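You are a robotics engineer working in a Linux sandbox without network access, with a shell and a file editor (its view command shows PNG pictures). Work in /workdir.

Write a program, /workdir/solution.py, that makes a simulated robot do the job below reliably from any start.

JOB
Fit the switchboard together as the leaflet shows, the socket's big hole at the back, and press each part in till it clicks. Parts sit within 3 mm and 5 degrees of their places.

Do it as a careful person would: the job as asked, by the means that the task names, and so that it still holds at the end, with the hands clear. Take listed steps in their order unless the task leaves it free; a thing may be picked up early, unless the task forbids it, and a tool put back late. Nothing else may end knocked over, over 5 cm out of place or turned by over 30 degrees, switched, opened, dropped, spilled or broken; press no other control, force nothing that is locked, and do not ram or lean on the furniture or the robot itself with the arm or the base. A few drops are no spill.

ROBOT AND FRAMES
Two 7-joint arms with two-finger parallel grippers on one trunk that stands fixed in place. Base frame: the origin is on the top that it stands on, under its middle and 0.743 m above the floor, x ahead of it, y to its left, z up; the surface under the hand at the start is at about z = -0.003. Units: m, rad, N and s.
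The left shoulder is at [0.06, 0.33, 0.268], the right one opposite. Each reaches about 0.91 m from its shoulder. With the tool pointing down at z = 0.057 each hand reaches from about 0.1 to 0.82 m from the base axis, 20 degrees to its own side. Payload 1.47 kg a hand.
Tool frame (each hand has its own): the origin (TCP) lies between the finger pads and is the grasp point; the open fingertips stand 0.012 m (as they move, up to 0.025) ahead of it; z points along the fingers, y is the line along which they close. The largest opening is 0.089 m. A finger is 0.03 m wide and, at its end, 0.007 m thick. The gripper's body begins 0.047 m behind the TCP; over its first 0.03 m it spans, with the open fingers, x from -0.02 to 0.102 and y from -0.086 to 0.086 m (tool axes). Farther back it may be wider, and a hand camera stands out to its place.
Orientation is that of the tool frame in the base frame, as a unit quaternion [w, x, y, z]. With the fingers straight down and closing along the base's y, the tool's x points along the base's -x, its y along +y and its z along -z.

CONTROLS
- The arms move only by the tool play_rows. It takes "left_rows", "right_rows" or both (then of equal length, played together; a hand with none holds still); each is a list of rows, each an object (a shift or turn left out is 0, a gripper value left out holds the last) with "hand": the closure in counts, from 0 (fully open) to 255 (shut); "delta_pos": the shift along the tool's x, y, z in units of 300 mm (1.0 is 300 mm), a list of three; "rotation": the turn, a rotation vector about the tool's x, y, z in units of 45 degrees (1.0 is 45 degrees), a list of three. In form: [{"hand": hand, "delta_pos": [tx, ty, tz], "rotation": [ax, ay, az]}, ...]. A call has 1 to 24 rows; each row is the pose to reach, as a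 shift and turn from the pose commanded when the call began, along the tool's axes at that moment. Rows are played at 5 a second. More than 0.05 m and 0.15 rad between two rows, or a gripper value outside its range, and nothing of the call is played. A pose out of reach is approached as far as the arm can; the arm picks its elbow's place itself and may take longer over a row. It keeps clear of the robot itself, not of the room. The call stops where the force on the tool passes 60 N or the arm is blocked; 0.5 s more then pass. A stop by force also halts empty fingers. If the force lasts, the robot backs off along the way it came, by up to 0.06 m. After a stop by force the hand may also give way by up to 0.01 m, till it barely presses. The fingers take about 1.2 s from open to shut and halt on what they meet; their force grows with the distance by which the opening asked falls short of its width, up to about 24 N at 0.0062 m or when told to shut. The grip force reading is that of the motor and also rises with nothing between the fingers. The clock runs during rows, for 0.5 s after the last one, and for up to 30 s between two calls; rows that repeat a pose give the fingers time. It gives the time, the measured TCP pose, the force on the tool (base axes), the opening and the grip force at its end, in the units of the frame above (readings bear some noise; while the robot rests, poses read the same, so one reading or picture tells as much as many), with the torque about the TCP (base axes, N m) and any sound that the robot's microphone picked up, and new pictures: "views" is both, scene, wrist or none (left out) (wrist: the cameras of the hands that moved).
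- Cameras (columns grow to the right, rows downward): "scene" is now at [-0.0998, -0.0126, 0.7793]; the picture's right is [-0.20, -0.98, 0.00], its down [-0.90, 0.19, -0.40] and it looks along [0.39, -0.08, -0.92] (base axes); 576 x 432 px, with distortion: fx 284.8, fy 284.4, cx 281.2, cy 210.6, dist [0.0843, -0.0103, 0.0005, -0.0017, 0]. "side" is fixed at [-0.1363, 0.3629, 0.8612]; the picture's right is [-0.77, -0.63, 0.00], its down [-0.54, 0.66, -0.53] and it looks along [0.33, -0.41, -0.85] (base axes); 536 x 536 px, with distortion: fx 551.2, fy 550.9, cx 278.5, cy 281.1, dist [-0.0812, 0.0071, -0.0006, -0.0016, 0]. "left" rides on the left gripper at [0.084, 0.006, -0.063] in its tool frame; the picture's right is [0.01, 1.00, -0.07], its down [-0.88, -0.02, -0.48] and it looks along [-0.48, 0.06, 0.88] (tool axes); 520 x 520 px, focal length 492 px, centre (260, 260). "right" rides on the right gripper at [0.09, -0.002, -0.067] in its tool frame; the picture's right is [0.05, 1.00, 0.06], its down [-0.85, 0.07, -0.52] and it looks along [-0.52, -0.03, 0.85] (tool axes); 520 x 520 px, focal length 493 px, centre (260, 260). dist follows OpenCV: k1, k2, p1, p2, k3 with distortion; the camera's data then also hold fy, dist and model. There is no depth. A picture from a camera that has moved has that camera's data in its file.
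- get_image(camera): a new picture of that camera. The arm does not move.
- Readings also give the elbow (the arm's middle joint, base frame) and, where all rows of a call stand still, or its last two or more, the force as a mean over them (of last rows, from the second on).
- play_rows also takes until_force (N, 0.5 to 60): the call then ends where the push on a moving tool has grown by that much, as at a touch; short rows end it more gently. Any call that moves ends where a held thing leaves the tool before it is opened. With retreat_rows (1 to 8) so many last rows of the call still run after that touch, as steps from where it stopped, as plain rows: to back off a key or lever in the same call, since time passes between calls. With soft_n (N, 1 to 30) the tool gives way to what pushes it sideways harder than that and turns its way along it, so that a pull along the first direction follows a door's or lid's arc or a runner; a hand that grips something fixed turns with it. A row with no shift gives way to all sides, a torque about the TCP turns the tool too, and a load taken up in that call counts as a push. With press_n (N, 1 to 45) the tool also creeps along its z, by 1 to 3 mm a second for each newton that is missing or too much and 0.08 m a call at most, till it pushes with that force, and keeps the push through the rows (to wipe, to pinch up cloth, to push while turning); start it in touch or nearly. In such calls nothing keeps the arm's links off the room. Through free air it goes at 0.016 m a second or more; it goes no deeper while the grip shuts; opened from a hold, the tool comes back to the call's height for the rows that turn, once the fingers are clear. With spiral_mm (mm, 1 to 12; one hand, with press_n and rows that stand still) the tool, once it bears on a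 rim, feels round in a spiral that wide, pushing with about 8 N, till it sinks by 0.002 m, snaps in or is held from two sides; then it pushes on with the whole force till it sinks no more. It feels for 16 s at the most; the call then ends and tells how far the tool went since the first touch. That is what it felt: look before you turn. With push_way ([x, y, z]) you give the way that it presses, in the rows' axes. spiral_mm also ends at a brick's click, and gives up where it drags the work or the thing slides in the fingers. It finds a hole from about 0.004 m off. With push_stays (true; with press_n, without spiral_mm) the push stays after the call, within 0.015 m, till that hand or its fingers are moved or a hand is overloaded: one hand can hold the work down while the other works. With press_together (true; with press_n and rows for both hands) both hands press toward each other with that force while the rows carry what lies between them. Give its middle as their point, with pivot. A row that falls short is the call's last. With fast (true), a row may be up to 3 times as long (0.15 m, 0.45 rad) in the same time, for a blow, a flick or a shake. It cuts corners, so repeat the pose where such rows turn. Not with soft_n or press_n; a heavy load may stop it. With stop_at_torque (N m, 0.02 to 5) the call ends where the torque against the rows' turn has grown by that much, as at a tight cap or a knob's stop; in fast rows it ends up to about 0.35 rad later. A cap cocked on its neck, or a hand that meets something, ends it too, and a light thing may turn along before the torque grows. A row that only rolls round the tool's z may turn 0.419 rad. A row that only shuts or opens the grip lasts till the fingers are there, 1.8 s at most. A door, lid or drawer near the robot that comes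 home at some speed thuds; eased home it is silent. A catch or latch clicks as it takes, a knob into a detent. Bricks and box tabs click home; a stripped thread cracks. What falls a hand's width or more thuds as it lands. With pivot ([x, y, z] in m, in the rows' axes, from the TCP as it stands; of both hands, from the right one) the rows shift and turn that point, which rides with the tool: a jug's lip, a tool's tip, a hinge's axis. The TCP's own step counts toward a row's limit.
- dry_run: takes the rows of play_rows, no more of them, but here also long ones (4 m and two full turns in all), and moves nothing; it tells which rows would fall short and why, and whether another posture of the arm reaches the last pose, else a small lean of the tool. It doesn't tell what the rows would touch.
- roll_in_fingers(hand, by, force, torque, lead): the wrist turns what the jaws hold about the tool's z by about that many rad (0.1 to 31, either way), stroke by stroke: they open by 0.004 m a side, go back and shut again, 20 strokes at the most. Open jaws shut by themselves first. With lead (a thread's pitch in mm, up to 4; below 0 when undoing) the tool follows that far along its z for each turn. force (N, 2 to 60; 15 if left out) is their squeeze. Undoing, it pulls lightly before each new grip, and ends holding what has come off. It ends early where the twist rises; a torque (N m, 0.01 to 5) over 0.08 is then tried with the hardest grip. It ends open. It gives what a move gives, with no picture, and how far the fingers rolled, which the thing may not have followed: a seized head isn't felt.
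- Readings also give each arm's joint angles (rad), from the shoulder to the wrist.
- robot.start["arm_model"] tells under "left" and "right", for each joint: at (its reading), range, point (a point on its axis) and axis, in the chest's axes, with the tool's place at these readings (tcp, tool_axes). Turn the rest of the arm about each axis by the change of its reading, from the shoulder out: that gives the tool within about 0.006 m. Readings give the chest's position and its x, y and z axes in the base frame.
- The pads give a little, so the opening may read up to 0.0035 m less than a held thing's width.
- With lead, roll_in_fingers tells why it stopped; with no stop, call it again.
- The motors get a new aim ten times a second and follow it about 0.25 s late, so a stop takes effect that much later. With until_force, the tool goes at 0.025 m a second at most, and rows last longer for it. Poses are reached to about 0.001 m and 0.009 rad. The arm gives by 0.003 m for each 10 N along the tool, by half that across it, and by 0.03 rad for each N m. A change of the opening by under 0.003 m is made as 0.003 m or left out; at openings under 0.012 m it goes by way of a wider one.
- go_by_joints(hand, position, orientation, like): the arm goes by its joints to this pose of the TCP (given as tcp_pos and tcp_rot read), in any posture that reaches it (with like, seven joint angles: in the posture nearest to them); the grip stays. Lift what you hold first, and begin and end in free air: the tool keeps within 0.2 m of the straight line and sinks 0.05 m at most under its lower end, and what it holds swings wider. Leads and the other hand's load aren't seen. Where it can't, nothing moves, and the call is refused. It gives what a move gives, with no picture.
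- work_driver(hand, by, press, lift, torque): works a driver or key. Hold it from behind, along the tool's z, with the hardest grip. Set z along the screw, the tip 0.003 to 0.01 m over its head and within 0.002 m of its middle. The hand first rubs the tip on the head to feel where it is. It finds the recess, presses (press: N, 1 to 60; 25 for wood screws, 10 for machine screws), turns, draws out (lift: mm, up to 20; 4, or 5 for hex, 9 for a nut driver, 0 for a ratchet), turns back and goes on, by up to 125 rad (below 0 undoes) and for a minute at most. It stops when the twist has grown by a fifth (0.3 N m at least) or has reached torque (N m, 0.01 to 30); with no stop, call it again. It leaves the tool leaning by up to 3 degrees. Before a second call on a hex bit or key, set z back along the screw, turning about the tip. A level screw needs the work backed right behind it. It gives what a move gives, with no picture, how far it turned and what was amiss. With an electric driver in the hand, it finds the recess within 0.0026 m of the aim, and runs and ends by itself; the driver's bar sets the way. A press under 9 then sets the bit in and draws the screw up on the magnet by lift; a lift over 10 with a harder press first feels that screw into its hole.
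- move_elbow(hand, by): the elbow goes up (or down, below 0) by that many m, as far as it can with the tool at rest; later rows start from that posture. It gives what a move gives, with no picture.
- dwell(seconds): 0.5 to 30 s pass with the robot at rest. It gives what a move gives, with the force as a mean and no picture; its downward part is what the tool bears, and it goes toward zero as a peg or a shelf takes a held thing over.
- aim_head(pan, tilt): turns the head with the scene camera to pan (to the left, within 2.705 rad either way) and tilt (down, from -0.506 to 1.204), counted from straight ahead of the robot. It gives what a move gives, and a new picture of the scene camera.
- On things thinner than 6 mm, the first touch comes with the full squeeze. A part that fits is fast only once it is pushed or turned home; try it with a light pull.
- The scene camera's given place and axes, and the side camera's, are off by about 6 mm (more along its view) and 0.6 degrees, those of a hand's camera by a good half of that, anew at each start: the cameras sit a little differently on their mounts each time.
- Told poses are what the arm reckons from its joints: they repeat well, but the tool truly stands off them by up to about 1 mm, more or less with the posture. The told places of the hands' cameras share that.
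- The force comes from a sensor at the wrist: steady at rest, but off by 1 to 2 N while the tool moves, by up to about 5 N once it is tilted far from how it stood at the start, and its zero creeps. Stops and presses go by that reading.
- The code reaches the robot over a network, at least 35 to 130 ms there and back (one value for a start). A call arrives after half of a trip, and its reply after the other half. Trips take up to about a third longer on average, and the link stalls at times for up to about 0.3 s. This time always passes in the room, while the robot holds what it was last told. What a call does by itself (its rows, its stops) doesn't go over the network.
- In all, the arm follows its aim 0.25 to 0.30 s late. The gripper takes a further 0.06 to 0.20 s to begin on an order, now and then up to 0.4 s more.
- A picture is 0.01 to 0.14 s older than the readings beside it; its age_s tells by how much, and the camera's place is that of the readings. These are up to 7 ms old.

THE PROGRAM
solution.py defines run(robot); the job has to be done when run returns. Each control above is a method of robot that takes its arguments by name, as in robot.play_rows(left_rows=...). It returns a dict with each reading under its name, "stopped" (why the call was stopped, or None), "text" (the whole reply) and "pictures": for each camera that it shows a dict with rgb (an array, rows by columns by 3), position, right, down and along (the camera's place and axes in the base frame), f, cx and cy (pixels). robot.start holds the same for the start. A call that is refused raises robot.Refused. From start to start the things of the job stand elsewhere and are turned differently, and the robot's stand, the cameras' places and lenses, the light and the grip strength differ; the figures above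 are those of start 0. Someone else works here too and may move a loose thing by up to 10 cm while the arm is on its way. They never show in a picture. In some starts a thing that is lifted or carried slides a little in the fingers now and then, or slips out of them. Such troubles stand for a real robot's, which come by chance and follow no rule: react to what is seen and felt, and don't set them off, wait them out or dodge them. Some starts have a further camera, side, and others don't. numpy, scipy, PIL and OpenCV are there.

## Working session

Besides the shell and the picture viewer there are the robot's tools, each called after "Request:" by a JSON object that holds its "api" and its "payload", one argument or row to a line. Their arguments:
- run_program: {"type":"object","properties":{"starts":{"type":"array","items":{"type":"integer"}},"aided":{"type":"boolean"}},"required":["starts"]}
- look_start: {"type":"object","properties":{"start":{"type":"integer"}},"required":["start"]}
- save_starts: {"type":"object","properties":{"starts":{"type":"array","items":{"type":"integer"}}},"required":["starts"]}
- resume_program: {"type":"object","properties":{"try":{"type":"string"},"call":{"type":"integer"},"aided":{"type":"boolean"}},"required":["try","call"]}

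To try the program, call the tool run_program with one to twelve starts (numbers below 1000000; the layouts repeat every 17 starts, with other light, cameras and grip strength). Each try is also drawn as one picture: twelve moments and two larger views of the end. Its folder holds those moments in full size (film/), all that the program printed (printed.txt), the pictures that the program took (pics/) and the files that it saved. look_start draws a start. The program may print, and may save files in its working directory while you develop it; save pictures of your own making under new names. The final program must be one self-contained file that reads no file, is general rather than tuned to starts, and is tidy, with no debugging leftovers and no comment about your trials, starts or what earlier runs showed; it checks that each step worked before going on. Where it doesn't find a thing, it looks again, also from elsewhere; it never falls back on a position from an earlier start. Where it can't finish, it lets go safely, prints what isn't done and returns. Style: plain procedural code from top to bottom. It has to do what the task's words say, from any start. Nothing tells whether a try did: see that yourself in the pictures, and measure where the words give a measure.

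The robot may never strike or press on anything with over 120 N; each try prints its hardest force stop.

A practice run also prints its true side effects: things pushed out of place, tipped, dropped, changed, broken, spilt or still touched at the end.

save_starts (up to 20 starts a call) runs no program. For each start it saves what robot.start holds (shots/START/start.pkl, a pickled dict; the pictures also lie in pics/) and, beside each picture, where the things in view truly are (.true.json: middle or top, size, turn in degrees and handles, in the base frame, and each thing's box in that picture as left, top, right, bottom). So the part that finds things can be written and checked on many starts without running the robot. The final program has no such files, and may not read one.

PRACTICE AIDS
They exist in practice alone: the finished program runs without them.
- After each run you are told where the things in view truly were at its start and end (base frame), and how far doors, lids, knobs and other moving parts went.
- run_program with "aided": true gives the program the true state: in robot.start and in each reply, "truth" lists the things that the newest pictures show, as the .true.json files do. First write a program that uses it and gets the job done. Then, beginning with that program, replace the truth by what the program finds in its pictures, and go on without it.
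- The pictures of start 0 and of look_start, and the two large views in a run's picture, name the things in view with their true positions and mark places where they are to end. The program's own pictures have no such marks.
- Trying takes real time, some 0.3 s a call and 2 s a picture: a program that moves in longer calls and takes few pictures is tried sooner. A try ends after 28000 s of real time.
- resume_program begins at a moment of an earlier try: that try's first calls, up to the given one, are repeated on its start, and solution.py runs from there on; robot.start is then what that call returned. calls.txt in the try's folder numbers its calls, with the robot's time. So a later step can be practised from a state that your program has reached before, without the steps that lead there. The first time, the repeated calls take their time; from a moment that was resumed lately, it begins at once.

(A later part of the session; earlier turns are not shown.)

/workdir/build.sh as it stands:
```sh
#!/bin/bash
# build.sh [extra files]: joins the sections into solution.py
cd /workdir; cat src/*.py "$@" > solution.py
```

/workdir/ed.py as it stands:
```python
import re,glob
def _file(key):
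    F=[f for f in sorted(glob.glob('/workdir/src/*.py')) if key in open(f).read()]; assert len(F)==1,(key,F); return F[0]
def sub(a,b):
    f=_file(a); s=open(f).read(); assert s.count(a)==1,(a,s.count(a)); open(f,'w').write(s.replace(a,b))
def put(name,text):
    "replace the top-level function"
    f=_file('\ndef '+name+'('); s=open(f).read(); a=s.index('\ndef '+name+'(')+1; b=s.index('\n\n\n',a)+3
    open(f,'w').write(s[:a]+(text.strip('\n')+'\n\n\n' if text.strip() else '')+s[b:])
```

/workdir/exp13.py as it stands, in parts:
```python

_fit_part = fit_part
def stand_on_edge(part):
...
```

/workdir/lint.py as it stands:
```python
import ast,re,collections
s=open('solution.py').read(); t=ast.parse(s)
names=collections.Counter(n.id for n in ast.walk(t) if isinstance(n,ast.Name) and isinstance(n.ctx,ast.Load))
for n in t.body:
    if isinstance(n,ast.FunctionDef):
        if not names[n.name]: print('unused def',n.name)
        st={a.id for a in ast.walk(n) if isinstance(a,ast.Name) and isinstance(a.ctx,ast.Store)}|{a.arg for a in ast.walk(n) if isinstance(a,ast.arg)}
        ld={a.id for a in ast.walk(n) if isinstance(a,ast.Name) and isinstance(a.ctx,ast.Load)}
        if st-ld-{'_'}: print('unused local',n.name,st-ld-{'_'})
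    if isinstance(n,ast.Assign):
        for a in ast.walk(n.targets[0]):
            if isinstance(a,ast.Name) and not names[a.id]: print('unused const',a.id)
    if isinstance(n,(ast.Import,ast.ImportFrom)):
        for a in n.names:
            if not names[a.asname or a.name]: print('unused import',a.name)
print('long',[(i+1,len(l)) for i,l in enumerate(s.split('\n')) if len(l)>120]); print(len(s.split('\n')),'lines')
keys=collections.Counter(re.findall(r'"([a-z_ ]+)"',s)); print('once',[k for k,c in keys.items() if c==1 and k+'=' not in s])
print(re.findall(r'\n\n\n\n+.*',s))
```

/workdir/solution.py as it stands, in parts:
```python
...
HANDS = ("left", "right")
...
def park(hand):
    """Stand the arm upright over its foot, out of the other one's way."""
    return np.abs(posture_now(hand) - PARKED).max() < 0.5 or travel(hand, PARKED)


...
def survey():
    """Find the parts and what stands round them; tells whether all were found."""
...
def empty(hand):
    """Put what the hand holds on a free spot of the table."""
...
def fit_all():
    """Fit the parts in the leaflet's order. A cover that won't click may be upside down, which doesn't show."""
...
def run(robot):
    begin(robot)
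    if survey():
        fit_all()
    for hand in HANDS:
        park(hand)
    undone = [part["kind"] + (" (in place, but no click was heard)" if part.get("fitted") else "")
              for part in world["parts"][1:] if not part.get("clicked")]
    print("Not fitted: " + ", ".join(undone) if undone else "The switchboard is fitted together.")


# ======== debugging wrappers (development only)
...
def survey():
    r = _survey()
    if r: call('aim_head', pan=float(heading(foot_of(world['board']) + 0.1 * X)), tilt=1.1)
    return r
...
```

Request:
{"api": "run_program", "payload": {
  "starts": [204,216,218,221]
}}

```text
start 204: the program ran to its end; ended at 943 s after 473 calls; force stops 0; side effects: none; picture: runs/041_start204/film.png
truly, at the start (base frame, m): switchboard back middle [0.183, -0.093, 0.014], turned 93.0 degrees; socket module middle [0.046, -0.096, 0.013], turned -156.0 degrees; switch module middle [0.039, 0.151, 0.009], turned 133.0 degrees; switch module middle [0.254, -0.33, 0.009], turned 23.0 degrees; pilot light module middle [0.204, 0.101, 0.008], turned -133.0 degrees; dimmer module middle [0.248, 0.171, 0.009], turned -90.0 degrees; cover plate middle [0.287, -0.093, 0.002], turned -92.0 degrees; dimmer knob middle [0.338, -0.273, 0.005], turned -95.0 degrees; switchboard leaflet middle [0.509, -0.1, 0.132], turned -92.0 degrees; green ledger middle [0.355, 0.418, 0.021], turned -50.0 degrees
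truly, at the end (base frame, m): switchboard back middle [0.172, -0.101, 0.014], turned 94.0 degrees; socket module middle [0.175, -0.15, 0.026], turned 93.0 degrees; switch module middle [0.171, -0.088, 0.027], turned 93.0 degrees; switch module middle [0.172, -0.113, 0.027], turned 94.0 degrees; pilot light module middle [0.169, -0.064, 0.026], turned 94.0 degrees; dimmer module middle [0.169, -0.039, 0.03], turned -86.0 degrees; cover plate middle [0.172, -0.101, 0.036], turned -86.0 degrees; dimmer knob middle [0.169, -0.039, 0.049], turned -13.0 degrees
The switchboard is fitted together.

start 216: the program ran to its end; ended at 1211 s after 613 calls; force stops 0; side effects: none; picture: runs/041_start216/film.png
truly, at the start (base frame, m): switchboard back middle [0.191, -0.018, 0.011], turned -95.0 degrees; socket module middle [0.328, -0.213, 0.01], turned 144.0 degrees; switch module middle [0.22, 0.145, 0.006], turned 55.0 degrees; switch module middle [0.194, -0.176, 0.006], turned 118.0 degrees; pilot light module middle [0.323, 0.154, 0.006], turned 6.0 degrees; dimmer module middle [0.083, 0.188, 0.007], turned 127.0 degrees; cover plate middle [0.334, -0.009, 0.0], turned 82.0 degrees; dimmer knob middle [0.131, 0.056, 0.003], turned -90.0 degrees; switchboard leaflet middle [0.512, -0.034, 0.123], turned -96.0 degrees; green ledger middle [0.413, 0.465, 0.066], turned -112.0 degrees
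truly, at the end (base frame, m): switchboard back middle [0.179, -0.015, 0.011], turned -95.0 degrees; socket module middle [0.183, 0.032, 0.023], turned -94.0 degrees; switch module middle [0.178, -0.026, 0.023], turned -95.0 degrees; switch module middle [0.18, -0.003, 0.023], turned -94.0 degrees; pilot light module middle [0.176, -0.05, 0.023], turned -95.0 degrees; dimmer module middle [0.174, -0.073, 0.027], turned -95.0 degrees; cover plate middle [0.179, -0.015, 0.032], turned -95.0 degrees; dimmer knob middle [0.174, -0.073, 0.045], turned 145.0 degrees
The switchboard is fitted together.

start 218: the program ran to its end; ended at 1306 s after 654 calls; force stops 0; side effects: none; picture: runs/041_start218/film.png
truly, at the start (base frame, m): switchboard back middle [0.162, -0.071, 0.012], turned -79.0 degrees; socket module middle [0.273, -0.283, 0.011], turned -115.0 degrees; switch module middle [0.308, -0.1, 0.007], turned 140.0 degrees; switch module middle [0.281, -0.166, 0.007], turned -78.0 degrees; pilot light module middle [0.187, 0.086, 0.007], turned -9.0 degrees; dimmer module middle [0.237, 0.286, 0.008], turned 134.0 degrees; cover plate middle [0.326, 0.04, 0.001], turned -90.0 degrees; dimmer knob middle [0.174, -0.202, 0.004], turned -95.0 degrees; switchboard leaflet middle [0.508, 0.023, 0.137], turned -90.0 degrees; black ledger middle [0.379, -0.473, 0.075], turned 70.0 degrees
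truly, at the end (base frame, m): switchboard back middle [0.13, -0.027, 0.012], turned -80.0 degrees; socket module middle [0.122, 0.016, 0.022], turned -80.0 degrees; switch module middle [0.132, -0.037, 0.023], turned -80.0 degrees; switch module middle [0.128, -0.016, 0.023], turned -80.0 degrees; pilot light module middle [0.136, -0.059, 0.023], turned 100.0 degrees; dimmer module middle [0.14, -0.08, 0.026], turned -80.0 degrees; cover plate middle [0.13, -0.027, 0.031], turned -80.0 degrees; dimmer knob middle [0.14, -0.08, 0.043], turned 147.0 degrees
The switchboard is fitted together.

start 221: the program ran to its end; ended at 1003 s after 499 calls; force stops 0; side effects: none; picture: runs/041_start221/film.png
truly, at the start (base frame, m): switchboard back middle [0.183, -0.093, 0.014], turned 93.0 degrees; socket module middle [0.046, -0.096, 0.013], turned -156.0 degrees; switch module middle [0.039, 0.151, 0.009], turned 133.0 degrees; switch module middle [0.254, -0.33, 0.009], turned 23.0 degrees; pilot light module middle [0.204, 0.101, 0.008], turned -133.0 degrees; dimmer module middle [0.248, 0.171, 0.009], turned -90.0 degrees; cover plate middle [0.287, -0.093, 0.002], turned -92.0 degrees; dimmer knob middle [0.338, -0.273, 0.005], turned -95.0 degrees; switchboard leaflet middle [0.509, -0.1, 0.132], turned -92.0 degrees; green ledger middle [0.355, 0.418, 0.021], turned -50.0 degrees
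truly, at the end (base frame, m): switchboard back middle [0.172, -0.091, 0.014], turned 93.0 degrees; socket module middle [0.175, -0.14, 0.026], turned 93.0 degrees; switch module middle [0.171, -0.079, 0.027], turned 92.0 degrees; switch module middle [0.172, -0.103, 0.027], turned 93.0 degrees; pilot light module middle [0.171, -0.054, 0.026], turned 93.0 degrees; dimmer module middle [0.169, -0.029, 0.03], turned 93.0 degrees; cover plate middle [0.172, -0.091, 0.036], turned 93.0 degrees; dimmer knob middle [0.169, -0.03, 0.049], turned -11.0 degrees
The switchboard is fitted together.
```

```bash
cd /workdir && for d in runs/041_start*; do echo == $d; grep "TOSS\|shift_board ->\|seat_in_reach\|edge options\|fish_out ->\|stray_cloud\|turn_over(\|fit_part(\|insert -> F\|pick_up -> F\|press_home -> F\|thud\|drag ->" $d/log.txt | sed 's/  */ /g; s/^\[\([0-9]*\) [0-9]*\]/\1/; s/fit_part/#/; s/ -> /:/; s/True/T/; s/False/F/' | cut -c1-70 | tr '\n' ';'; echo; done
```

```text
== runs/041_start204
51 #(socket);82 #(switch);142 #(switch);187 shift_board:T;198 shift_board:T;198 seat_in_reach(pilot light):F;198 TOSS board [ 0.1377 -0.0793 -0.0022];198 #(pilot light);201 seat_in_reach(pilot light):F;212 shift_board:T;244 #(dimmer);281 insert:F;344 edge options [np.float64(0.021), np.float64(0.021), np.float64(0.0;358 TOSS edge;358 #(cover);389 stray_cloud 5 0.89 [0.267 0.112 0.026] tilt 89;400 fish_out:T;436 #(knob);
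== runs/041_start216
47 #(socket);66 insert:F;87 insert:F;110 pick_up:F;148 #(switch);189 #(switch);236 shift_board:T;247 shift_board:T;258 shift_board:T;258 shift_board:F;258 TOSS board [ 0.179 -0.0144 -0.0035];258 #(pilot light);296 #(dimmer);381 edge options [np.float64(0.021), np.float64(0.021), np.float64(0.0;395 TOSS edge;395 #(cover);437 stray_cloud 5 0.94 [0.289 0.17 0.023] tilt 89;448 fish_out:T;487 press_home:F;495 turn_over(cover);530 #(cover);569 #(knob);
== runs/041_start218
51 #(socket);91 #(switch);128 #(switch);146 pick_up:F;230 shift_board:T;241 shift_board:T;252 shift_board:T;264 shift_board:T;264 TOSS board [ 0.0943 -0.0078 -0.0026];264 #(pilot light);328 press_home:F;333 press_home:F;336 press_home:F;339 seat_in_reach(pilot light):F;351 shift_board:T;366 #(dimmer);441 edge options [np.float64(0.014), np.float64(-0.01), np.float64(-0.;455 TOSS edge;455 #(cover);489 stray_cloud 5 0.86 [0.239 0.109 0.022] tilt 90;500 fish_out:T;543 turn_over(cover);575 #(cover);612 #(knob);
== runs/041_start221
48 #(socket);79 #(switch);141 #(switch);187 shift_board:T;198 shift_board:T;209 shift_board:T;209 seat_in_reach(pilot light):F;209 TOSS board [ 0.1392 -0.0692 -0.001 ];209 #(pilot light);212 seat_in_reach(pilot light):F;223 shift_board:T;236 pick_up:F;277 #(dimmer);355 edge options [np.float64(0.02), np.float64(0.02), np.float64(0.003;369 TOSS edge;369 #(cover);411 stray_cloud 5 0.88 [0.264 0.136 0.027] tilt 89;422 fish_out:T;462 #(knob);
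```

```bash
cd /workdir && cat > e92.py <<'EOF'
from ed import *
sub('''    if survey():
        fit_all()
    for hand in HANDS:
        park(hand)
''', '''    try:
        if survey():
            fit_all()
    except robot.Refused as refusal:
        print("The robot refused a move:", refusal)
    for hand in HANDS:
        empty(hand)
        park(hand)
''')
EOF
python e92.py && cp -r src src_bak8 && ./build.sh && python lint.py | head -3; tail -18 solution.py; echo ---; grep -n -i "truth\|open(\|pickle\|print(\|debug\|trial\|start [0-9]\|earlier run\|TODO" solution.py; echo ---; grep -n "#" solution.py | grep -v "# ------" | cut -c1-150; md5sum solution.py
```

```text
unused def run
long []
2192 lines
            if part["clicked"] or part["kind"] != "cover" or not turns_left:
                break
            turn_over(part)


def run(robot):
    begin(robot)
    try:
        if survey():
            fit_all()
    except robot.Refused as refusal:
        print("The robot refused a move:", refusal)
    for hand in HANDS:
        empty(hand)
        park(hand)
    undone = [part["kind"] + (" (in place, but no click was heard)" if part.get("fitted") else "")
              for part in world["parts"][1:] if not part.get("clicked")]
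    print("Not fitted: " + ", ".join(undone) if undone else "The switchboard is fitted together.")
---
892:            trials = world["random"].normal(0, width, (1200, 7)) * np.linspace(0, 1.5, 1200)[:, None]
896:            steps = (2 * (trials @ levers[some].T + span)).round().astype(int).clip(0, 4 * span)
897:            merits = nearness[np.arange(len(some)), steps].mean(1) - 0.004 * ((trials + total) ** 2) @ (doubt > 0)
898:            change = trials[merits.argmax()]
1220:        trials = [best] + list(best + width * random.normal(0, [0.04, 0.04, 0.2, 0.06], (24, 4)))
1221:        best = max(trials, key=lambda guess: merit(guess, int(2000 / width)))
1516:            trials = poses @ scattered(count, 0.4 * MM * width, 0.4 * MM * width / np.sqrt(half @ half - half ** 2))
1517:            tried = merit(trials, width)
1518:            poses[tried > merits], merits = trials[tried > merits], np.maximum(tried, merits)
2185:        print("The robot refused a move:", refusal)
2191:    print("Not fitted: " + ", ".join(undone) if undone else "The switchboard is fitted together.")
---
74:# All is reckoned for the right arm; the left one is its mirror image at the same joint readings.
135:# A shape is made of convex solids; a solid of the stuff "hole" is cut out of the others.
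199:# The parts in mm at their nominal size, each standing on its origin. The board's x runs from the
200:# wide bay to the dimmer's, so its y points away from the label FRONT, to where the big hole belongs.
231:# The tilts at which each part can rest on the table: upright, on its side, on its end, upside down.
236:# The leaflet's steps: each part with its seat in the board's frame.
283:# Balls (x, y, z, radius), written in mm in the links' frames.
1186:        if len(walls) == 1:  # Less will do for a wall that stands square to the first.
1256:# How far a part may be off: along and about three axes, and in size.
1316:    if parts[0]["kind"] == "cover":  # Its long edges match even where it has slid lengthwise.
1616:# Let go at one of these tilts, from so many mm up, a part falls onto its side or its foot.
1619:# The ways to pinch a part: the turn of the closing line from its y, then in mm its width there and
1620:# the bounds for the fingertips' corners: across, lowest and highest.
1742:# In mm above its seat: where a part meets what it fits into, where it has surely entered, and where it stands safely.
2120:            part["pose"] = seat_of(part)  # The one place left where it can be, which the fingertips will tell.
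0af4b7e9ad35d998a02b54bb19888f21  solution.py
```

Request:
{"api": "run_program", "payload": {
  "starts": [219,220,222,223,224,238,311,417,1025,2063,5049,70001]
}}

```text
start 219: the program ran to its end; ended at 867 s after 409 calls; force stops 0; side effects: none; picture: runs/042_start219/film.png
truly, at the start (base frame, m): switchboard back middle [0.294, -0.071, 0.011], turned -24.0 degrees; socket module middle [0.276, -0.216, 0.01], turned 111.0 degrees; switch module middle [0.253, 0.112, 0.006], turned 5.0 degrees; switch module middle [0.459, -0.276, 0.006], turned -174.0 degrees; pilot light module middle [0.344, 0.062, 0.006], turned -102.0 degrees; dimmer module middle [0.468, 0.103, 0.006], turned 38.0 degrees; cover plate middle [0.468, -0.089, 0.0], turned -113.0 degrees; dimmer knob middle [0.364, -0.321, 0.002], turned 19.0 degrees; green ledger middle [0.432, 0.409, 0.02], turned -79.0 degrees; switchboard leaflet middle [0.65, -0.084, 0.127], turned -84.0 degrees
truly, at the end (base frame, m): switchboard back middle [0.296, -0.075, 0.011], turned -25.0 degrees; socket module middle [0.254, -0.057, 0.021], turned -24.0 degrees; switch module middle [0.285, -0.071, 0.022], turned -24.0 degrees; switch module middle [0.306, -0.081, 0.022], turned -25.0 degrees; pilot light module middle [0.326, -0.09, 0.022], turned -25.0 degrees; dimmer module middle [0.347, -0.099, 0.025], turned -24.0 degrees; cover plate middle [0.296, -0.075, 0.031], turned -25.0 degrees; dimmer knob middle [0.347, -0.099, 0.043], turned -51.0 degrees
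The switchboard is fitted together.

start 220: the program ran to its end; ended at 825 s after 385 calls; force stops 0; side effects: none; picture: runs/042_start220/film.png
truly, at the start (base frame, m): switchboard back middle [0.19, 0.095, 0.006], turned -93.0 degrees; socket module middle [0.069, 0.079, 0.005], turned 114.0 degrees; switch module middle [0.082, -0.076, 0.001], turned -135.0 degrees; switch module middle [0.157, -0.149, 0.001], turned 111.0 degrees; pilot light module middle [0.242, 0.325, 0.001], turned 152.0 degrees; dimmer module middle [0.166, 0.253, 0.002], turned 178.0 degrees; cover plate middle [0.281, 0.045, -0.005], turned -87.0 degrees; dimmer knob middle [0.344, -0.104, -0.002], turned -151.0 degrees; switchboard leaflet middle [0.525, 0.091, 0.114], turned -88.0 degrees; green ledger middle [0.369, 0.595, 0.015], turned -128.0 degrees
truly, at the end (base frame, m): switchboard back middle [0.189, 0.094, 0.006], turned -94.0 degrees; socket module middle [0.192, 0.139, 0.017], turned -94.0 degrees; switch module middle [0.188, 0.083, 0.018], turned -93.0 degrees; switch module middle [0.189, 0.105, 0.018], turned -93.0 degrees; pilot light module middle [0.186, 0.06, 0.018], turned -94.0 degrees; dimmer module middle [0.186, 0.037, 0.021], turned -93.0 degrees; cover plate middle [0.189, 0.094, 0.026], turned -93.0 degrees; dimmer knob middle [0.186, 0.037, 0.039], turned 86.0 degrees
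The switchboard is fitted together.

start 222: the program ran to its end; ended at 836 s after 411 calls; force stops 0; side effects: none; picture: runs/042_start222/film.png
truly, at the start (base frame, m): switchboard back middle [0.305, -0.21, 0.011], turned -73.0 degrees; socket module middle [0.19, -0.418, 0.01], turned -153.0 degrees; switch module middle [0.371, -0.057, 0.006], turned 77.0 degrees; switch module middle [0.433, -0.401, 0.006], turned 68.0 degrees; pilot light module middle [0.429, 0.047, 0.006], turned 171.0 degrees; dimmer module middle [0.262, 0.019, 0.006], turned -91.0 degrees; cover plate middle [0.414, -0.265, -0.001], turned -94.0 degrees; dimmer knob middle [0.262, -0.379, 0.002], turned -112.0 degrees; switchboard leaflet middle [0.591, -0.105, 0.128], turned -94.0 degrees; black ledger middle [0.32, -0.701, 0.021], turned -134.0 degrees; green ledger middle [0.396, 0.323, 0.021], turned -56.0 degrees
truly, at the end (base frame, m): switchboard back middle [0.305, -0.21, 0.011], turned -73.0 degrees; socket module middle [0.291, -0.164, 0.022], turned -72.0 degrees; switch module middle [0.301, -0.198, 0.023], turned -72.0 degrees; switch module middle [0.308, -0.221, 0.023], turned -73.0 degrees; pilot light module middle [0.315, -0.244, 0.023], turned -73.0 degrees; dimmer module middle [0.322, -0.267, 0.026], turned -73.0 degrees; cover plate middle [0.305, -0.21, 0.032], turned -73.0 degrees; dimmer knob middle [0.322, -0.267, 0.045], turned 128.0 degrees
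The switchboard is fitted together.

start 223: the program ran to its end; ended at 777 s after 366 calls; force stops 2, the hardest at 74 N; side effects: none; picture: runs/042_start223/film.png
truly, at the start (base frame, m): switchboard back middle [0.247, -0.265, 0.01], turned 104.0 degrees; socket module middle [0.231, 0.006, 0.009], turned 26.0 degrees; switch module middle [0.215, -0.068, 0.005], turned 47.0 degrees; switch module middle [0.44, -0.38, 0.005], turned 50.0 degrees; pilot light module middle [0.26, 0.133, 0.005], turned -129.0 degrees; dimmer module middle [0.407, 0.056, 0.005], turned 76.0 degrees; cover plate middle [0.339, -0.095, -0.001], turned -103.0 degrees; dimmer knob middle [0.448, -0.219, 0.001], turned 136.0 degrees; switchboard leaflet middle [0.563, 0.003, 0.125], turned -90.0 degrees; black ledger middle [0.449, -0.565, 0.064], turned -39.0 degrees
truly, at the end (base frame, m): switchboard back middle [0.242, -0.262, 0.01], turned 104.0 degrees; socket module middle [0.254, -0.307, 0.021], turned 104.0 degrees; switch module middle [0.245, -0.274, 0.022], turned 104.0 degrees; switch module middle [0.239, -0.251, 0.022], turned 104.0 degrees; pilot light module middle [0.234, -0.228, 0.022], turned -76.0 degrees; dimmer module middle [0.228, -0.205, 0.025], turned 104.0 degrees; cover plate middle [0.242, -0.262, 0.03], turned 104.0 degrees; dimmer knob middle [0.228, -0.205, 0.043], turned -154.0 degrees
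The switchboard is fitted together.

start 224: the program ran to its end; ended at 753 s after 372 calls; force stops 0; side effects: none; picture: runs/042_start224/film.png
truly, at the start (base frame, m): switchboard back middle [0.132, 0.152, 0.012], turned -90.0 degrees; socket module middle [0.24, -0.023, 0.011], turned -172.0 degrees; switch module middle [0.126, -0.097, 0.006], turned -107.0 degrees; switch module middle [0.248, -0.291, 0.006], turned -120.0 degrees; pilot light module middle [0.214, 0.139, 0.006], turned -147.0 degrees; dimmer module middle [0.203, -0.161, 0.007], turned 2.0 degrees; cover plate middle [0.355, -0.03, 0.0], turned -85.0 degrees; dimmer knob middle [0.05, -0.227, 0.003], turned -94.0 degrees; switchboard leaflet middle [0.514, -0.034, 0.139], turned -91.0 degrees; green ledger middle [0.355, 0.417, 0.021], turned -96.0 degrees
truly, at the end (base frame, m): switchboard back middle [0.131, 0.157, 0.012], turned -91.0 degrees; socket module middle [0.132, 0.204, 0.023], turned -91.0 degrees; switch module middle [0.131, 0.169, 0.024], turned -91.0 degrees; switch module middle [0.131, 0.145, 0.024], turned -91.0 degrees; pilot light module middle [0.13, 0.121, 0.024], turned -91.0 degrees; dimmer module middle [0.13, 0.097, 0.027], turned -91.0 degrees; cover plate middle [0.131, 0.157, 0.032], turned -91.0 degrees; dimmer knob middle [0.13, 0.097, 0.045], turned -14.0 degrees
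The switchboard is fitted together.

start 238: the program ran to its end; ended at 895 s after 442 calls; force stops 0; side effects: none; picture: runs/042_start238/film.png
truly, at the start (base frame, m): switchboard back middle [0.183, -0.093, 0.014], turned 93.0 degrees; socket module middle [0.046, -0.096, 0.013], turned -156.0 degrees; switch module middle [0.039, 0.151, 0.009], turned 133.0 degrees; switch module middle [0.254, -0.33, 0.009], turned 23.0 degrees; pilot light module middle [0.204, 0.102, 0.008], turned -133.0 degrees; dimmer module middle [0.248, 0.171, 0.009], turned -90.0 degrees; cover plate middle [0.287, -0.093, 0.002], turned -92.0 degrees; dimmer knob middle [0.338, -0.273, 0.005], turned -95.0 degrees; switchboard leaflet middle [0.509, -0.1, 0.132], turned -92.0 degrees; green ledger middle [0.355, 0.419, 0.021], turned -50.0 degrees; black ledger middle [0.351, -0.617, 0.102], turned -83.0 degrees
truly, at the end (base frame, m): switchboard back middle [0.183, -0.093, 0.014], turned 93.0 degrees; socket module middle [0.186, -0.142, 0.026], turned 93.0 degrees; switch module middle [0.184, -0.105, 0.027], turned 94.0 degrees; switch module middle [0.182, -0.08, 0.027], turned 94.0 degrees; pilot light module middle [0.181, -0.056, 0.026], turned -86.0 degrees; dimmer module middle [0.179, -0.031, 0.03], turned -87.0 degrees; cover plate middle [0.183, -0.093, 0.036], turned -86.0 degrees; dimmer knob middle [0.179, -0.031, 0.049], turned -66.0 degrees
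The switchboard is fitted together.

start 311: the program ran to its end; ended at 859 s after 419 calls; force stops 0; side effects: none; picture: runs/042_start311/film.png
truly, at the start (base frame, m): switchboard back middle [0.286, -0.099, 0.007], turned -156.0 degrees; socket module middle [0.218, 0.153, 0.006], turned -157.0 degrees; switch module middle [0.099, 0.165, 0.002], turned -77.0 degrees; switch module middle [0.418, -0.025, 0.002], turned 73.0 degrees; pilot light module middle [0.437, -0.096, 0.002], turned -95.0 degrees; dimmer module middle [0.253, 0.065, 0.003], turned -99.0 degrees; cover plate middle [0.295, -0.253, -0.004], turned 10.0 degrees; dimmer knob middle [0.299, -0.326, -0.001], turned -151.0 degrees; switchboard leaflet middle [0.57, 0.032, 0.121], turned -87.0 degrees; black ledger middle [0.389, -0.432, 0.017], turned -72.0 degrees
truly, at the end (base frame, m): switchboard back middle [0.287, -0.094, 0.007], turned -157.0 degrees; socket module middle [0.329, -0.077, 0.018], turned -157.0 degrees; switch module middle [0.298, -0.089, 0.019], turned -158.0 degrees; switch module middle [0.277, -0.099, 0.019], turned -158.0 degrees; pilot light module middle [0.256, -0.107, 0.019], turned -158.0 degrees; dimmer module middle [0.235, -0.116, 0.022], turned -157.0 degrees; cover plate middle [0.287, -0.094, 0.027], turned 22.0 degrees; dimmer knob middle [0.235, -0.116, 0.04], turned -111.0 degrees
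The switchboard is fitted together.

start 417: the program ran to its end; ended at 874 s after 410 calls; force stops 1, the hardest at 60 N; side effects: none; picture: runs/042_start417/film.png
truly, at the start (base frame, m): switchboard back middle [0.401, -0.335, 0.01], turned 98.0 degrees; socket module middle [0.141, -0.444, 0.009], turned 144.0 degrees; switch module middle [0.277, -0.377, 0.005], turned 19.0 degrees; switch module middle [0.423, -0.615, 0.005], turned -166.0 degrees; pilot light module middle [0.15, -0.129, 0.005], turned 33.0 degrees; dimmer module middle [0.4, -0.122, 0.005], turned 49.0 degrees; cover plate middle [0.498, -0.297, -0.002], turned -91.0 degrees; dimmer knob middle [0.379, -0.528, 0.001], turned 89.0 degrees; switchboard leaflet middle [0.663, -0.211, 0.126], turned -95.0 degrees; green ledger middle [0.484, 0.211, 0.102], turned -133.0 degrees
truly, at the end (base frame, m): switchboard back middle [0.397, -0.334, 0.01], turned 97.0 degrees; socket module middle [0.404, -0.384, 0.022], turned 97.0 degrees; switch module middle [0.395, -0.322, 0.023], turned 97.0 degrees; switch module middle [0.399, -0.347, 0.023], turned 98.0 degrees; pilot light module middle [0.392, -0.297, 0.023], turned -83.0 degrees; dimmer module middle [0.389, -0.272, 0.027], turned 97.0 degrees; cover plate middle [0.397, -0.334, 0.032], turned 97.0 degrees; dimmer knob middle [0.389, -0.272, 0.046], turned 113.0 degrees
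The switchboard is fitted together.

start 1025: the program ran to its end; ended at 825 s after 386 calls; force stops 0; side effects: none; picture: runs/042_start1025/film.png
truly, at the start (base frame, m): switchboard back middle [0.286, -0.099, 0.007], turned -156.0 degrees; socket module middle [0.218, 0.153, 0.006], turned -157.0 degrees; switch module middle [0.099, 0.165, 0.002], turned -77.0 degrees; switch module middle [0.418, -0.025, 0.002], turned 73.0 degrees; pilot light module middle [0.437, -0.096, 0.002], turned -95.0 degrees; dimmer module middle [0.253, 0.065, 0.003], turned -99.0 degrees; cover plate middle [0.295, -0.253, -0.004], turned 10.0 degrees; dimmer knob middle [0.299, -0.326, -0.001], turned -151.0 degrees; switchboard leaflet middle [0.57, 0.032, 0.121], turned -87.0 degrees; black ledger middle [0.389, -0.432, 0.017], turned -72.0 degrees
truly, at the end (base frame, m): switchboard back middle [0.287, -0.099, 0.007], turned -154.0 degrees; socket module middle [0.328, -0.08, 0.018], turned -154.0 degrees; switch module middle [0.277, -0.104, 0.019], turned -154.0 degrees; switch module middle [0.297, -0.094, 0.019], turned -154.0 degrees; pilot light module middle [0.256, -0.114, 0.019], turned -154.0 degrees; dimmer module middle [0.236, -0.124, 0.022], turned -154.0 degrees; cover plate middle [0.287, -0.099, 0.027], turned 25.0 degrees; dimmer knob middle [0.236, -0.124, 0.04], turned 65.0 degrees
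The switchboard is fitted together.

start 2063: the program ran to its end; ended at 942 s after 477 calls; force stops 0; side effects: none; picture: runs/042_start2063/film.png
truly, at the start (base frame, m): switchboard back middle [0.24, -0.142, 0.008], turned -82.0 degrees; socket module middle [0.187, -0.372, 0.007], turned 27.0 degrees; switch module middle [0.408, 0.096, 0.002], turned -85.0 degrees; switch module middle [0.416, -0.327, 0.002], turned 135.0 degrees; pilot light module middle [0.119, -0.161, 0.002], turned 161.0 degrees; dimmer module middle [0.209, 0.025, 0.003], turned 70.0 degrees; cover plate middle [0.326, -0.054, -0.004], turned -85.0 degrees; dimmer knob middle [0.208, -0.279, -0.001], turned -1.0 degrees; switchboard leaflet middle [0.574, -0.065, 0.118], turned -80.0 degrees
truly, at the end (base frame, m): switchboard back middle [0.239, -0.143, 0.008], turned -82.0 degrees; socket module middle [0.232, -0.095, 0.019], turned -82.0 degrees; switch module middle [0.24, -0.155, 0.02], turned -82.0 degrees; switch module middle [0.237, -0.131, 0.02], turned -82.0 degrees; pilot light module middle [0.243, -0.179, 0.02], turned -82.0 degrees; dimmer module middle [0.247, -0.202, 0.023], turned -83.0 degrees; cover plate middle [0.239, -0.143, 0.029], turned -82.0 degrees; dimmer knob middle [0.247, -0.202, 0.042], turned -130.0 degrees
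The switchboard is fitted together.

start 5049: the program ran to its end; ended at 721 s after 352 calls; force stops 2, the hardest at 75 N; side effects: none; picture: runs/042_start5049/film.png
truly, at the start (base frame, m): switchboard back middle [0.183, -0.093, 0.014], turned 93.0 degrees; socket module middle [0.046, -0.096, 0.013], turned -156.0 degrees; switch module middle [0.039, 0.151, 0.009], turned 133.0 degrees; switch module middle [0.254, -0.33, 0.009], turned 23.0 degrees; pilot light module middle [0.204, 0.102, 0.008], turned -133.0 degrees; dimmer module middle [0.248, 0.171, 0.009], turned -90.0 degrees; cover plate middle [0.287, -0.093, 0.002], turned -92.0 degrees; dimmer knob middle [0.338, -0.273, 0.005], turned -95.0 degrees; switchboard leaflet middle [0.509, -0.1, 0.132], turned -92.0 degrees; green ledger middle [0.355, 0.419, 0.021], turned -50.0 degrees
truly, at the end (base frame, m): switchboard back middle [0.181, -0.095, 0.014], turned 95.0 degrees; socket module middle [0.185, -0.144, 0.026], turned 95.0 degrees; switch module middle [0.18, -0.082, 0.027], turned 95.0 degrees; switch module middle [0.182, -0.107, 0.027], turned 95.0 degrees; pilot light module middle [0.178, -0.058, 0.026], turned 95.0 degrees; dimmer module middle [0.177, -0.033, 0.03], turned 95.0 degrees; cover plate middle [0.181, -0.095, 0.036], turned 95.0 degrees; dimmer knob middle [0.177, -0.033, 0.049], turned -56.0 degrees
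The switchboard is fitted together.

start 70001: the program ran to its end; ended at 752 s after 358 calls; force stops 0; side effects: none; picture: runs/042_start70001/film.png
truly, at the start (base frame, m): switchboard back middle [0.191, -0.018, 0.011], turned -95.0 degrees; socket module middle [0.328, -0.213, 0.01], turned 144.0 degrees; switch module middle [0.22, 0.145, 0.006], turned 55.0 degrees; switch module middle [0.194, -0.176, 0.006], turned 118.0 degrees; pilot light module middle [0.323, 0.154, 0.006], turned 6.0 degrees; dimmer module middle [0.083, 0.188, 0.007], turned 127.0 degrees; cover plate middle [0.334, -0.009, 0.0], turned 82.0 degrees; dimmer knob middle [0.131, 0.056, 0.003], turned -90.0 degrees; green ledger middle [0.413, 0.465, 0.066], turned -112.0 degrees; switchboard leaflet middle [0.512, -0.034, 0.123], turned -96.0 degrees
truly, at the end (base frame, m): switchboard back middle [0.193, -0.016, 0.011], turned -94.0 degrees; socket module middle [0.197, 0.031, 0.023], turned -94.0 degrees; switch module middle [0.194, -0.004, 0.023], turned -94.0 degrees; switch module middle [0.192, -0.028, 0.023], turned -94.0 degrees; pilot light module middle [0.191, -0.051, 0.023], turned -94.0 degrees; dimmer module middle [0.19, -0.075, 0.027], turned -94.0 degrees; cover plate middle [0.193, -0.016, 0.032], turned 86.0 degrees; dimmer knob middle [0.19, -0.075, 0.045], turned -24.0 degrees
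The switchboard is fitted together.
```

```bash
cd /workdir && md5sum solution.py runs/042_start219/solution.py; ls runs/042_start219; head -c 700 runs/042_start223/calls.txt; echo; for d in runs/042_start*; do echo $d thud $(grep -c thud $d/calls.txt) left $(grep -c "held thing" $d/calls.txt) limit $(grep -c "limit" $d/calls.txt) snap $(grep -c "snap\|click" $d/calls.txt); done
cat > t73.py <<'EOF'
import numpy as np
E={219:"296 -75 11 -25;254 -57 21 -24;285 -71 22 -24;306 -81 22 -25;326 -90 22 -25;347 -99 25 -24;296 -75 31 -25;347 -99 43 0",
220:"189 94 6 -94;192 139 17 -94;188 83 18 -93;189 105 18 -93;186 60 18 -94;186 37 21 -93;189 94 26 -93;186 37 39 0",
222:"305 -210 11 -73;291 -164 22 -72;301 -198 23 -72;308 -221 23 -73;315 -244 23 -73;322 -267 26 -73;305 -210 32 -73;322 -267 45 0",
223:"242 -262 10 104;254 -307 21 104;245 -274 22 104;239 -251 22 104;234 -228 22 -76;228 -205 25 104;242 -262 30 104;228 -205 43 0",
224:"131 157 12 -91;132 204 23 -91;131 169 24 -91;131 145 24 -91;130 121 24 -91;130 97 27 -91;131 157 32 -91;130 97 45 0",
238:"183 -93 14 93;186 -142 26 93;184 -105 27 94;182 -80 27 94;181 -56 26 -86;179 -31 30 -87;183 -93 36 -86;179 -31 49 0",
311:"287 -94 7 -157;329 -77 18 -157;298 -89 19 -158;277 -99 19 -158;256 -107 19 -158;235 -116 22 -157;287 -94 27 22;235 -116 40 0",
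417:"397 -334 10 97;404 -384 22 97;395 -322 23 97;399 -347 23 98;392 -297 23 -83;389 -272 27 97;397 -334 32 97;389 -272 46 0",
1025:"287 -99 7 -154;328 -80 18 -154;277 -104 19 -154;297 -94 19 -154;256 -114 19 -154;236 -124 22 -154;287 -99 27 25;236 -124 40 0",
2063:"239 -143 8 -82;232 -95 19 -82;240 -155 20 -82;237 -131 20 -82;243 -179 20 -82;247 -202 23 -83;239 -143 29 -82;247 -202 42 0",
5049:"181 -95 14 95;185 -144 26 95;180 -82 27 95;182 -107 27 95;178 -58 26 95;177 -33 30 95;181 -95 36 95;177 -33 49 0",
70001:"193 -16 11 -94;197 31 23 -94;194 -4 23 -94;192 -28 23 -94;191 -51 23 -94;190 -75 27 -94;193 -16 32 86;190 -75 45 0"}
x0=23.5*np.array([-2,-.5,.5,1.5,2.5,0,2.5]); z0=np.array([11,12,12,11.75,15.25,20.5,33.5])
for s,t in E.items():
    A=np.array([r.split() for r in t.split(';')],float); b=A[0]; a=np.radians(b[3]); d=A[1:,:3]-b[:3]
    L=np.c_[d[:,0]*np.cos(a)+d[:,1]*np.sin(a),-d[:,0]*np.sin(a)+d[:,1]*np.cos(a),d[:,2]]; L[1:3]=L[1:3][np.argsort(L[1:3,0])]
    k=L[:,0]@x0/(x0@x0); e=np.linalg.norm(L-k*np.c_[x0,0*x0,z0],axis=1)
    print(s,'scale %.3f worst %.1f mm, socket %.0f deg, others %.0f deg'%(k,e.max(),abs((A[1,3]-b[3]+180)%360-180),abs((A[2:7,3]-b[3]+90)%180-90).max()))
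EOF
python t73.py
```

```text
0af4b7e9ad35d998a02b54bb19888f21  solution.py
0af4b7e9ad35d998a02b54bb19888f21  runs/042_start219/solution.py
calls.txt
film
film.png
pics
printed.txt
solution.py
1 1.9 s play_rows
2 4.3 s go_by_joints
3 7.2 s go_by_joints
4 9.3 s go_by_joints
5 12.9 s go_by_joints
6 14.9 s play_rows
7 17.4 s go_by_joints
8 19.6 s go_by_joints
9 21.9 s go_by_joints
10 26.1 s go_by_joints
11 27.8 s aim_head
12 30.6 s aim_head
13 32.6 s aim_head
14 37.4 s go_by_joints
15 39.3 s go_by_joints
16 40.4 s dwell
17 40.4 s get_image
18 56.2 s go_by_joints
19 57.3 s dwell
20 57.3 s get_image
21 77.6 s go_by_joints
22 78.7 s dwell
23 78.7 s get_image
24 84.5 s go_by_joints
25 85.6 s dwell
26 85.7 s get_image
27 91.3 s go_by_joints
28 92.3 s dwell
29 92.4 s get_image
30 94.9 s go_by_joints
31 95.9 s dwell
32 96.0 s get_image
33 99.0 s go_by_joints
34 100.6 s go_by_joints
35 102.3
runs/042_start1025 thud 0 left 0 limit 0 snap 0
runs/042_start2063 thud 0 left 0 limit 0 snap 0
runs/042_start219 thud 0 left 0 limit 0 snap 0
runs/042_start220 thud 0 left 0 limit 0 snap 0
runs/042_start222 thud 0 left 0 limit 0 snap 0
runs/042_start223 thud 0 left 0 limit 0 snap 0
runs/042_start224 thud 0 left 0 limit 0 snap 0
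runs/042_start238 thud 0 left 0 limit 0 snap 0
runs/042_start311 thud 0 left 0 limit 0 snap 0
runs/042_start417 thud 0 left 0 limit 0 snap 0
runs/042_start5049 thud 0 left 0 limit 0 snap 0
runs/042_start70001 thud 0 left 0 limit 0 snap 0
219 scale 0.962 worst 1.6 mm, socket 1 deg, others 1 deg
220 scale 0.968 worst 1.2 mm, socket 0 deg, others 1 deg
222 scale 1.014 worst 0.8 mm, socket 1 deg, others 1 deg
223 scale 0.997 worst 0.8 mm, socket 0 deg, others 0 deg
224 scale 1.017 worst 1.1 mm, socket 0 deg, others 0 deg
238 scale 1.054 worst 0.8 mm, socket 0 deg, others 1 deg
311 scale 0.962 worst 1.0 mm, socket 0 deg, others 1 deg
417 scale 1.066 worst 1.0 mm, socket 0 deg, others 1 deg
1025 scale 0.966 worst 1.0 mm, socket 0 deg, others 1 deg
2063 scale 1.019 worst 1.1 mm, socket 0 deg, others 1 deg
5049 scale 1.055 worst 1.5 mm, socket 0 deg, others 0 deg
70001 scale 1.004 worst 1.3 mm, socket 0 deg, others 0 deg
```

View /workdir/runs/042_start5049/film.png

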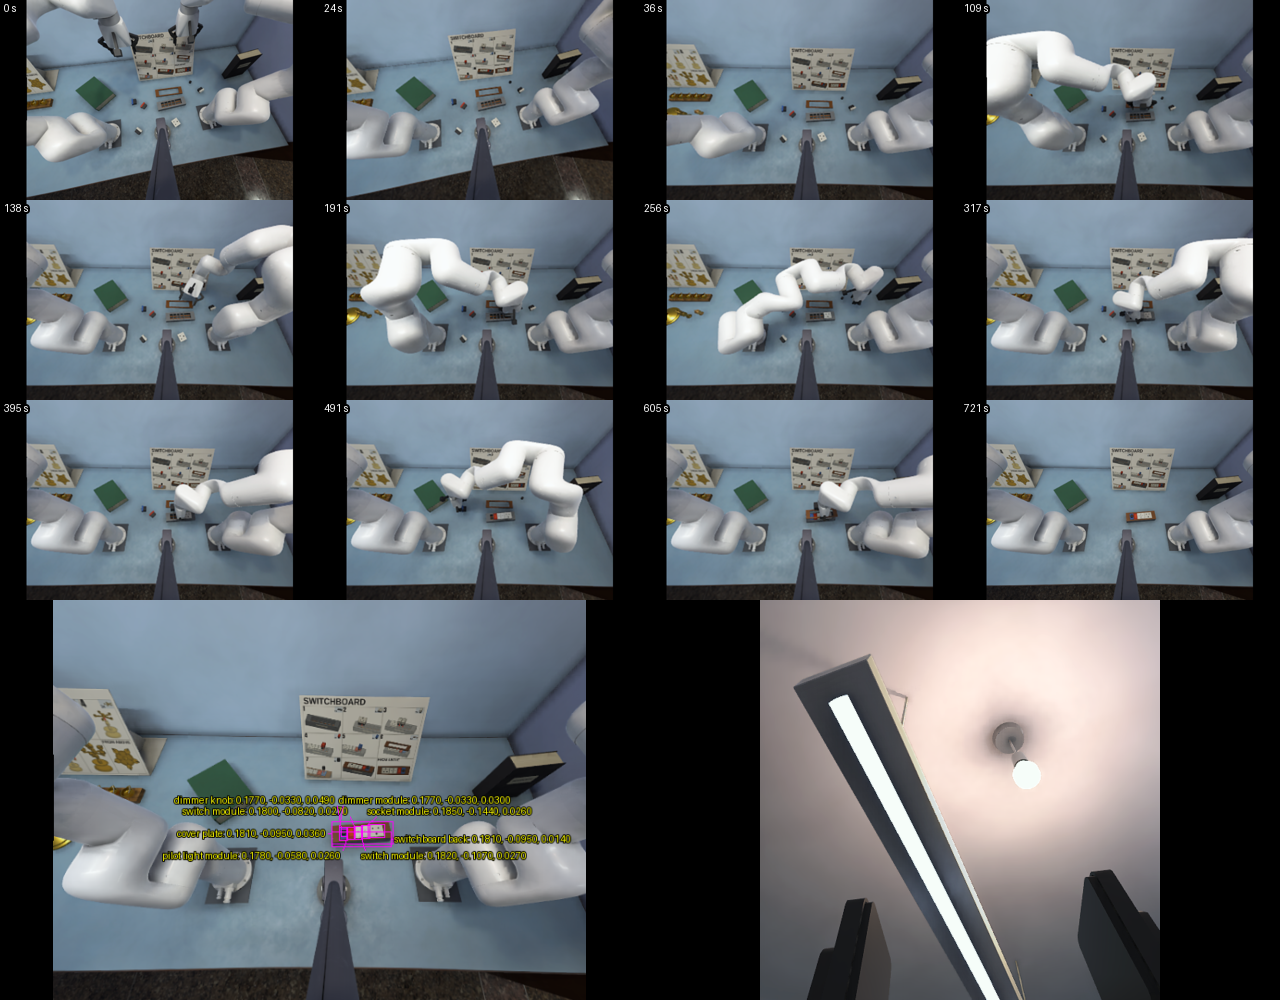

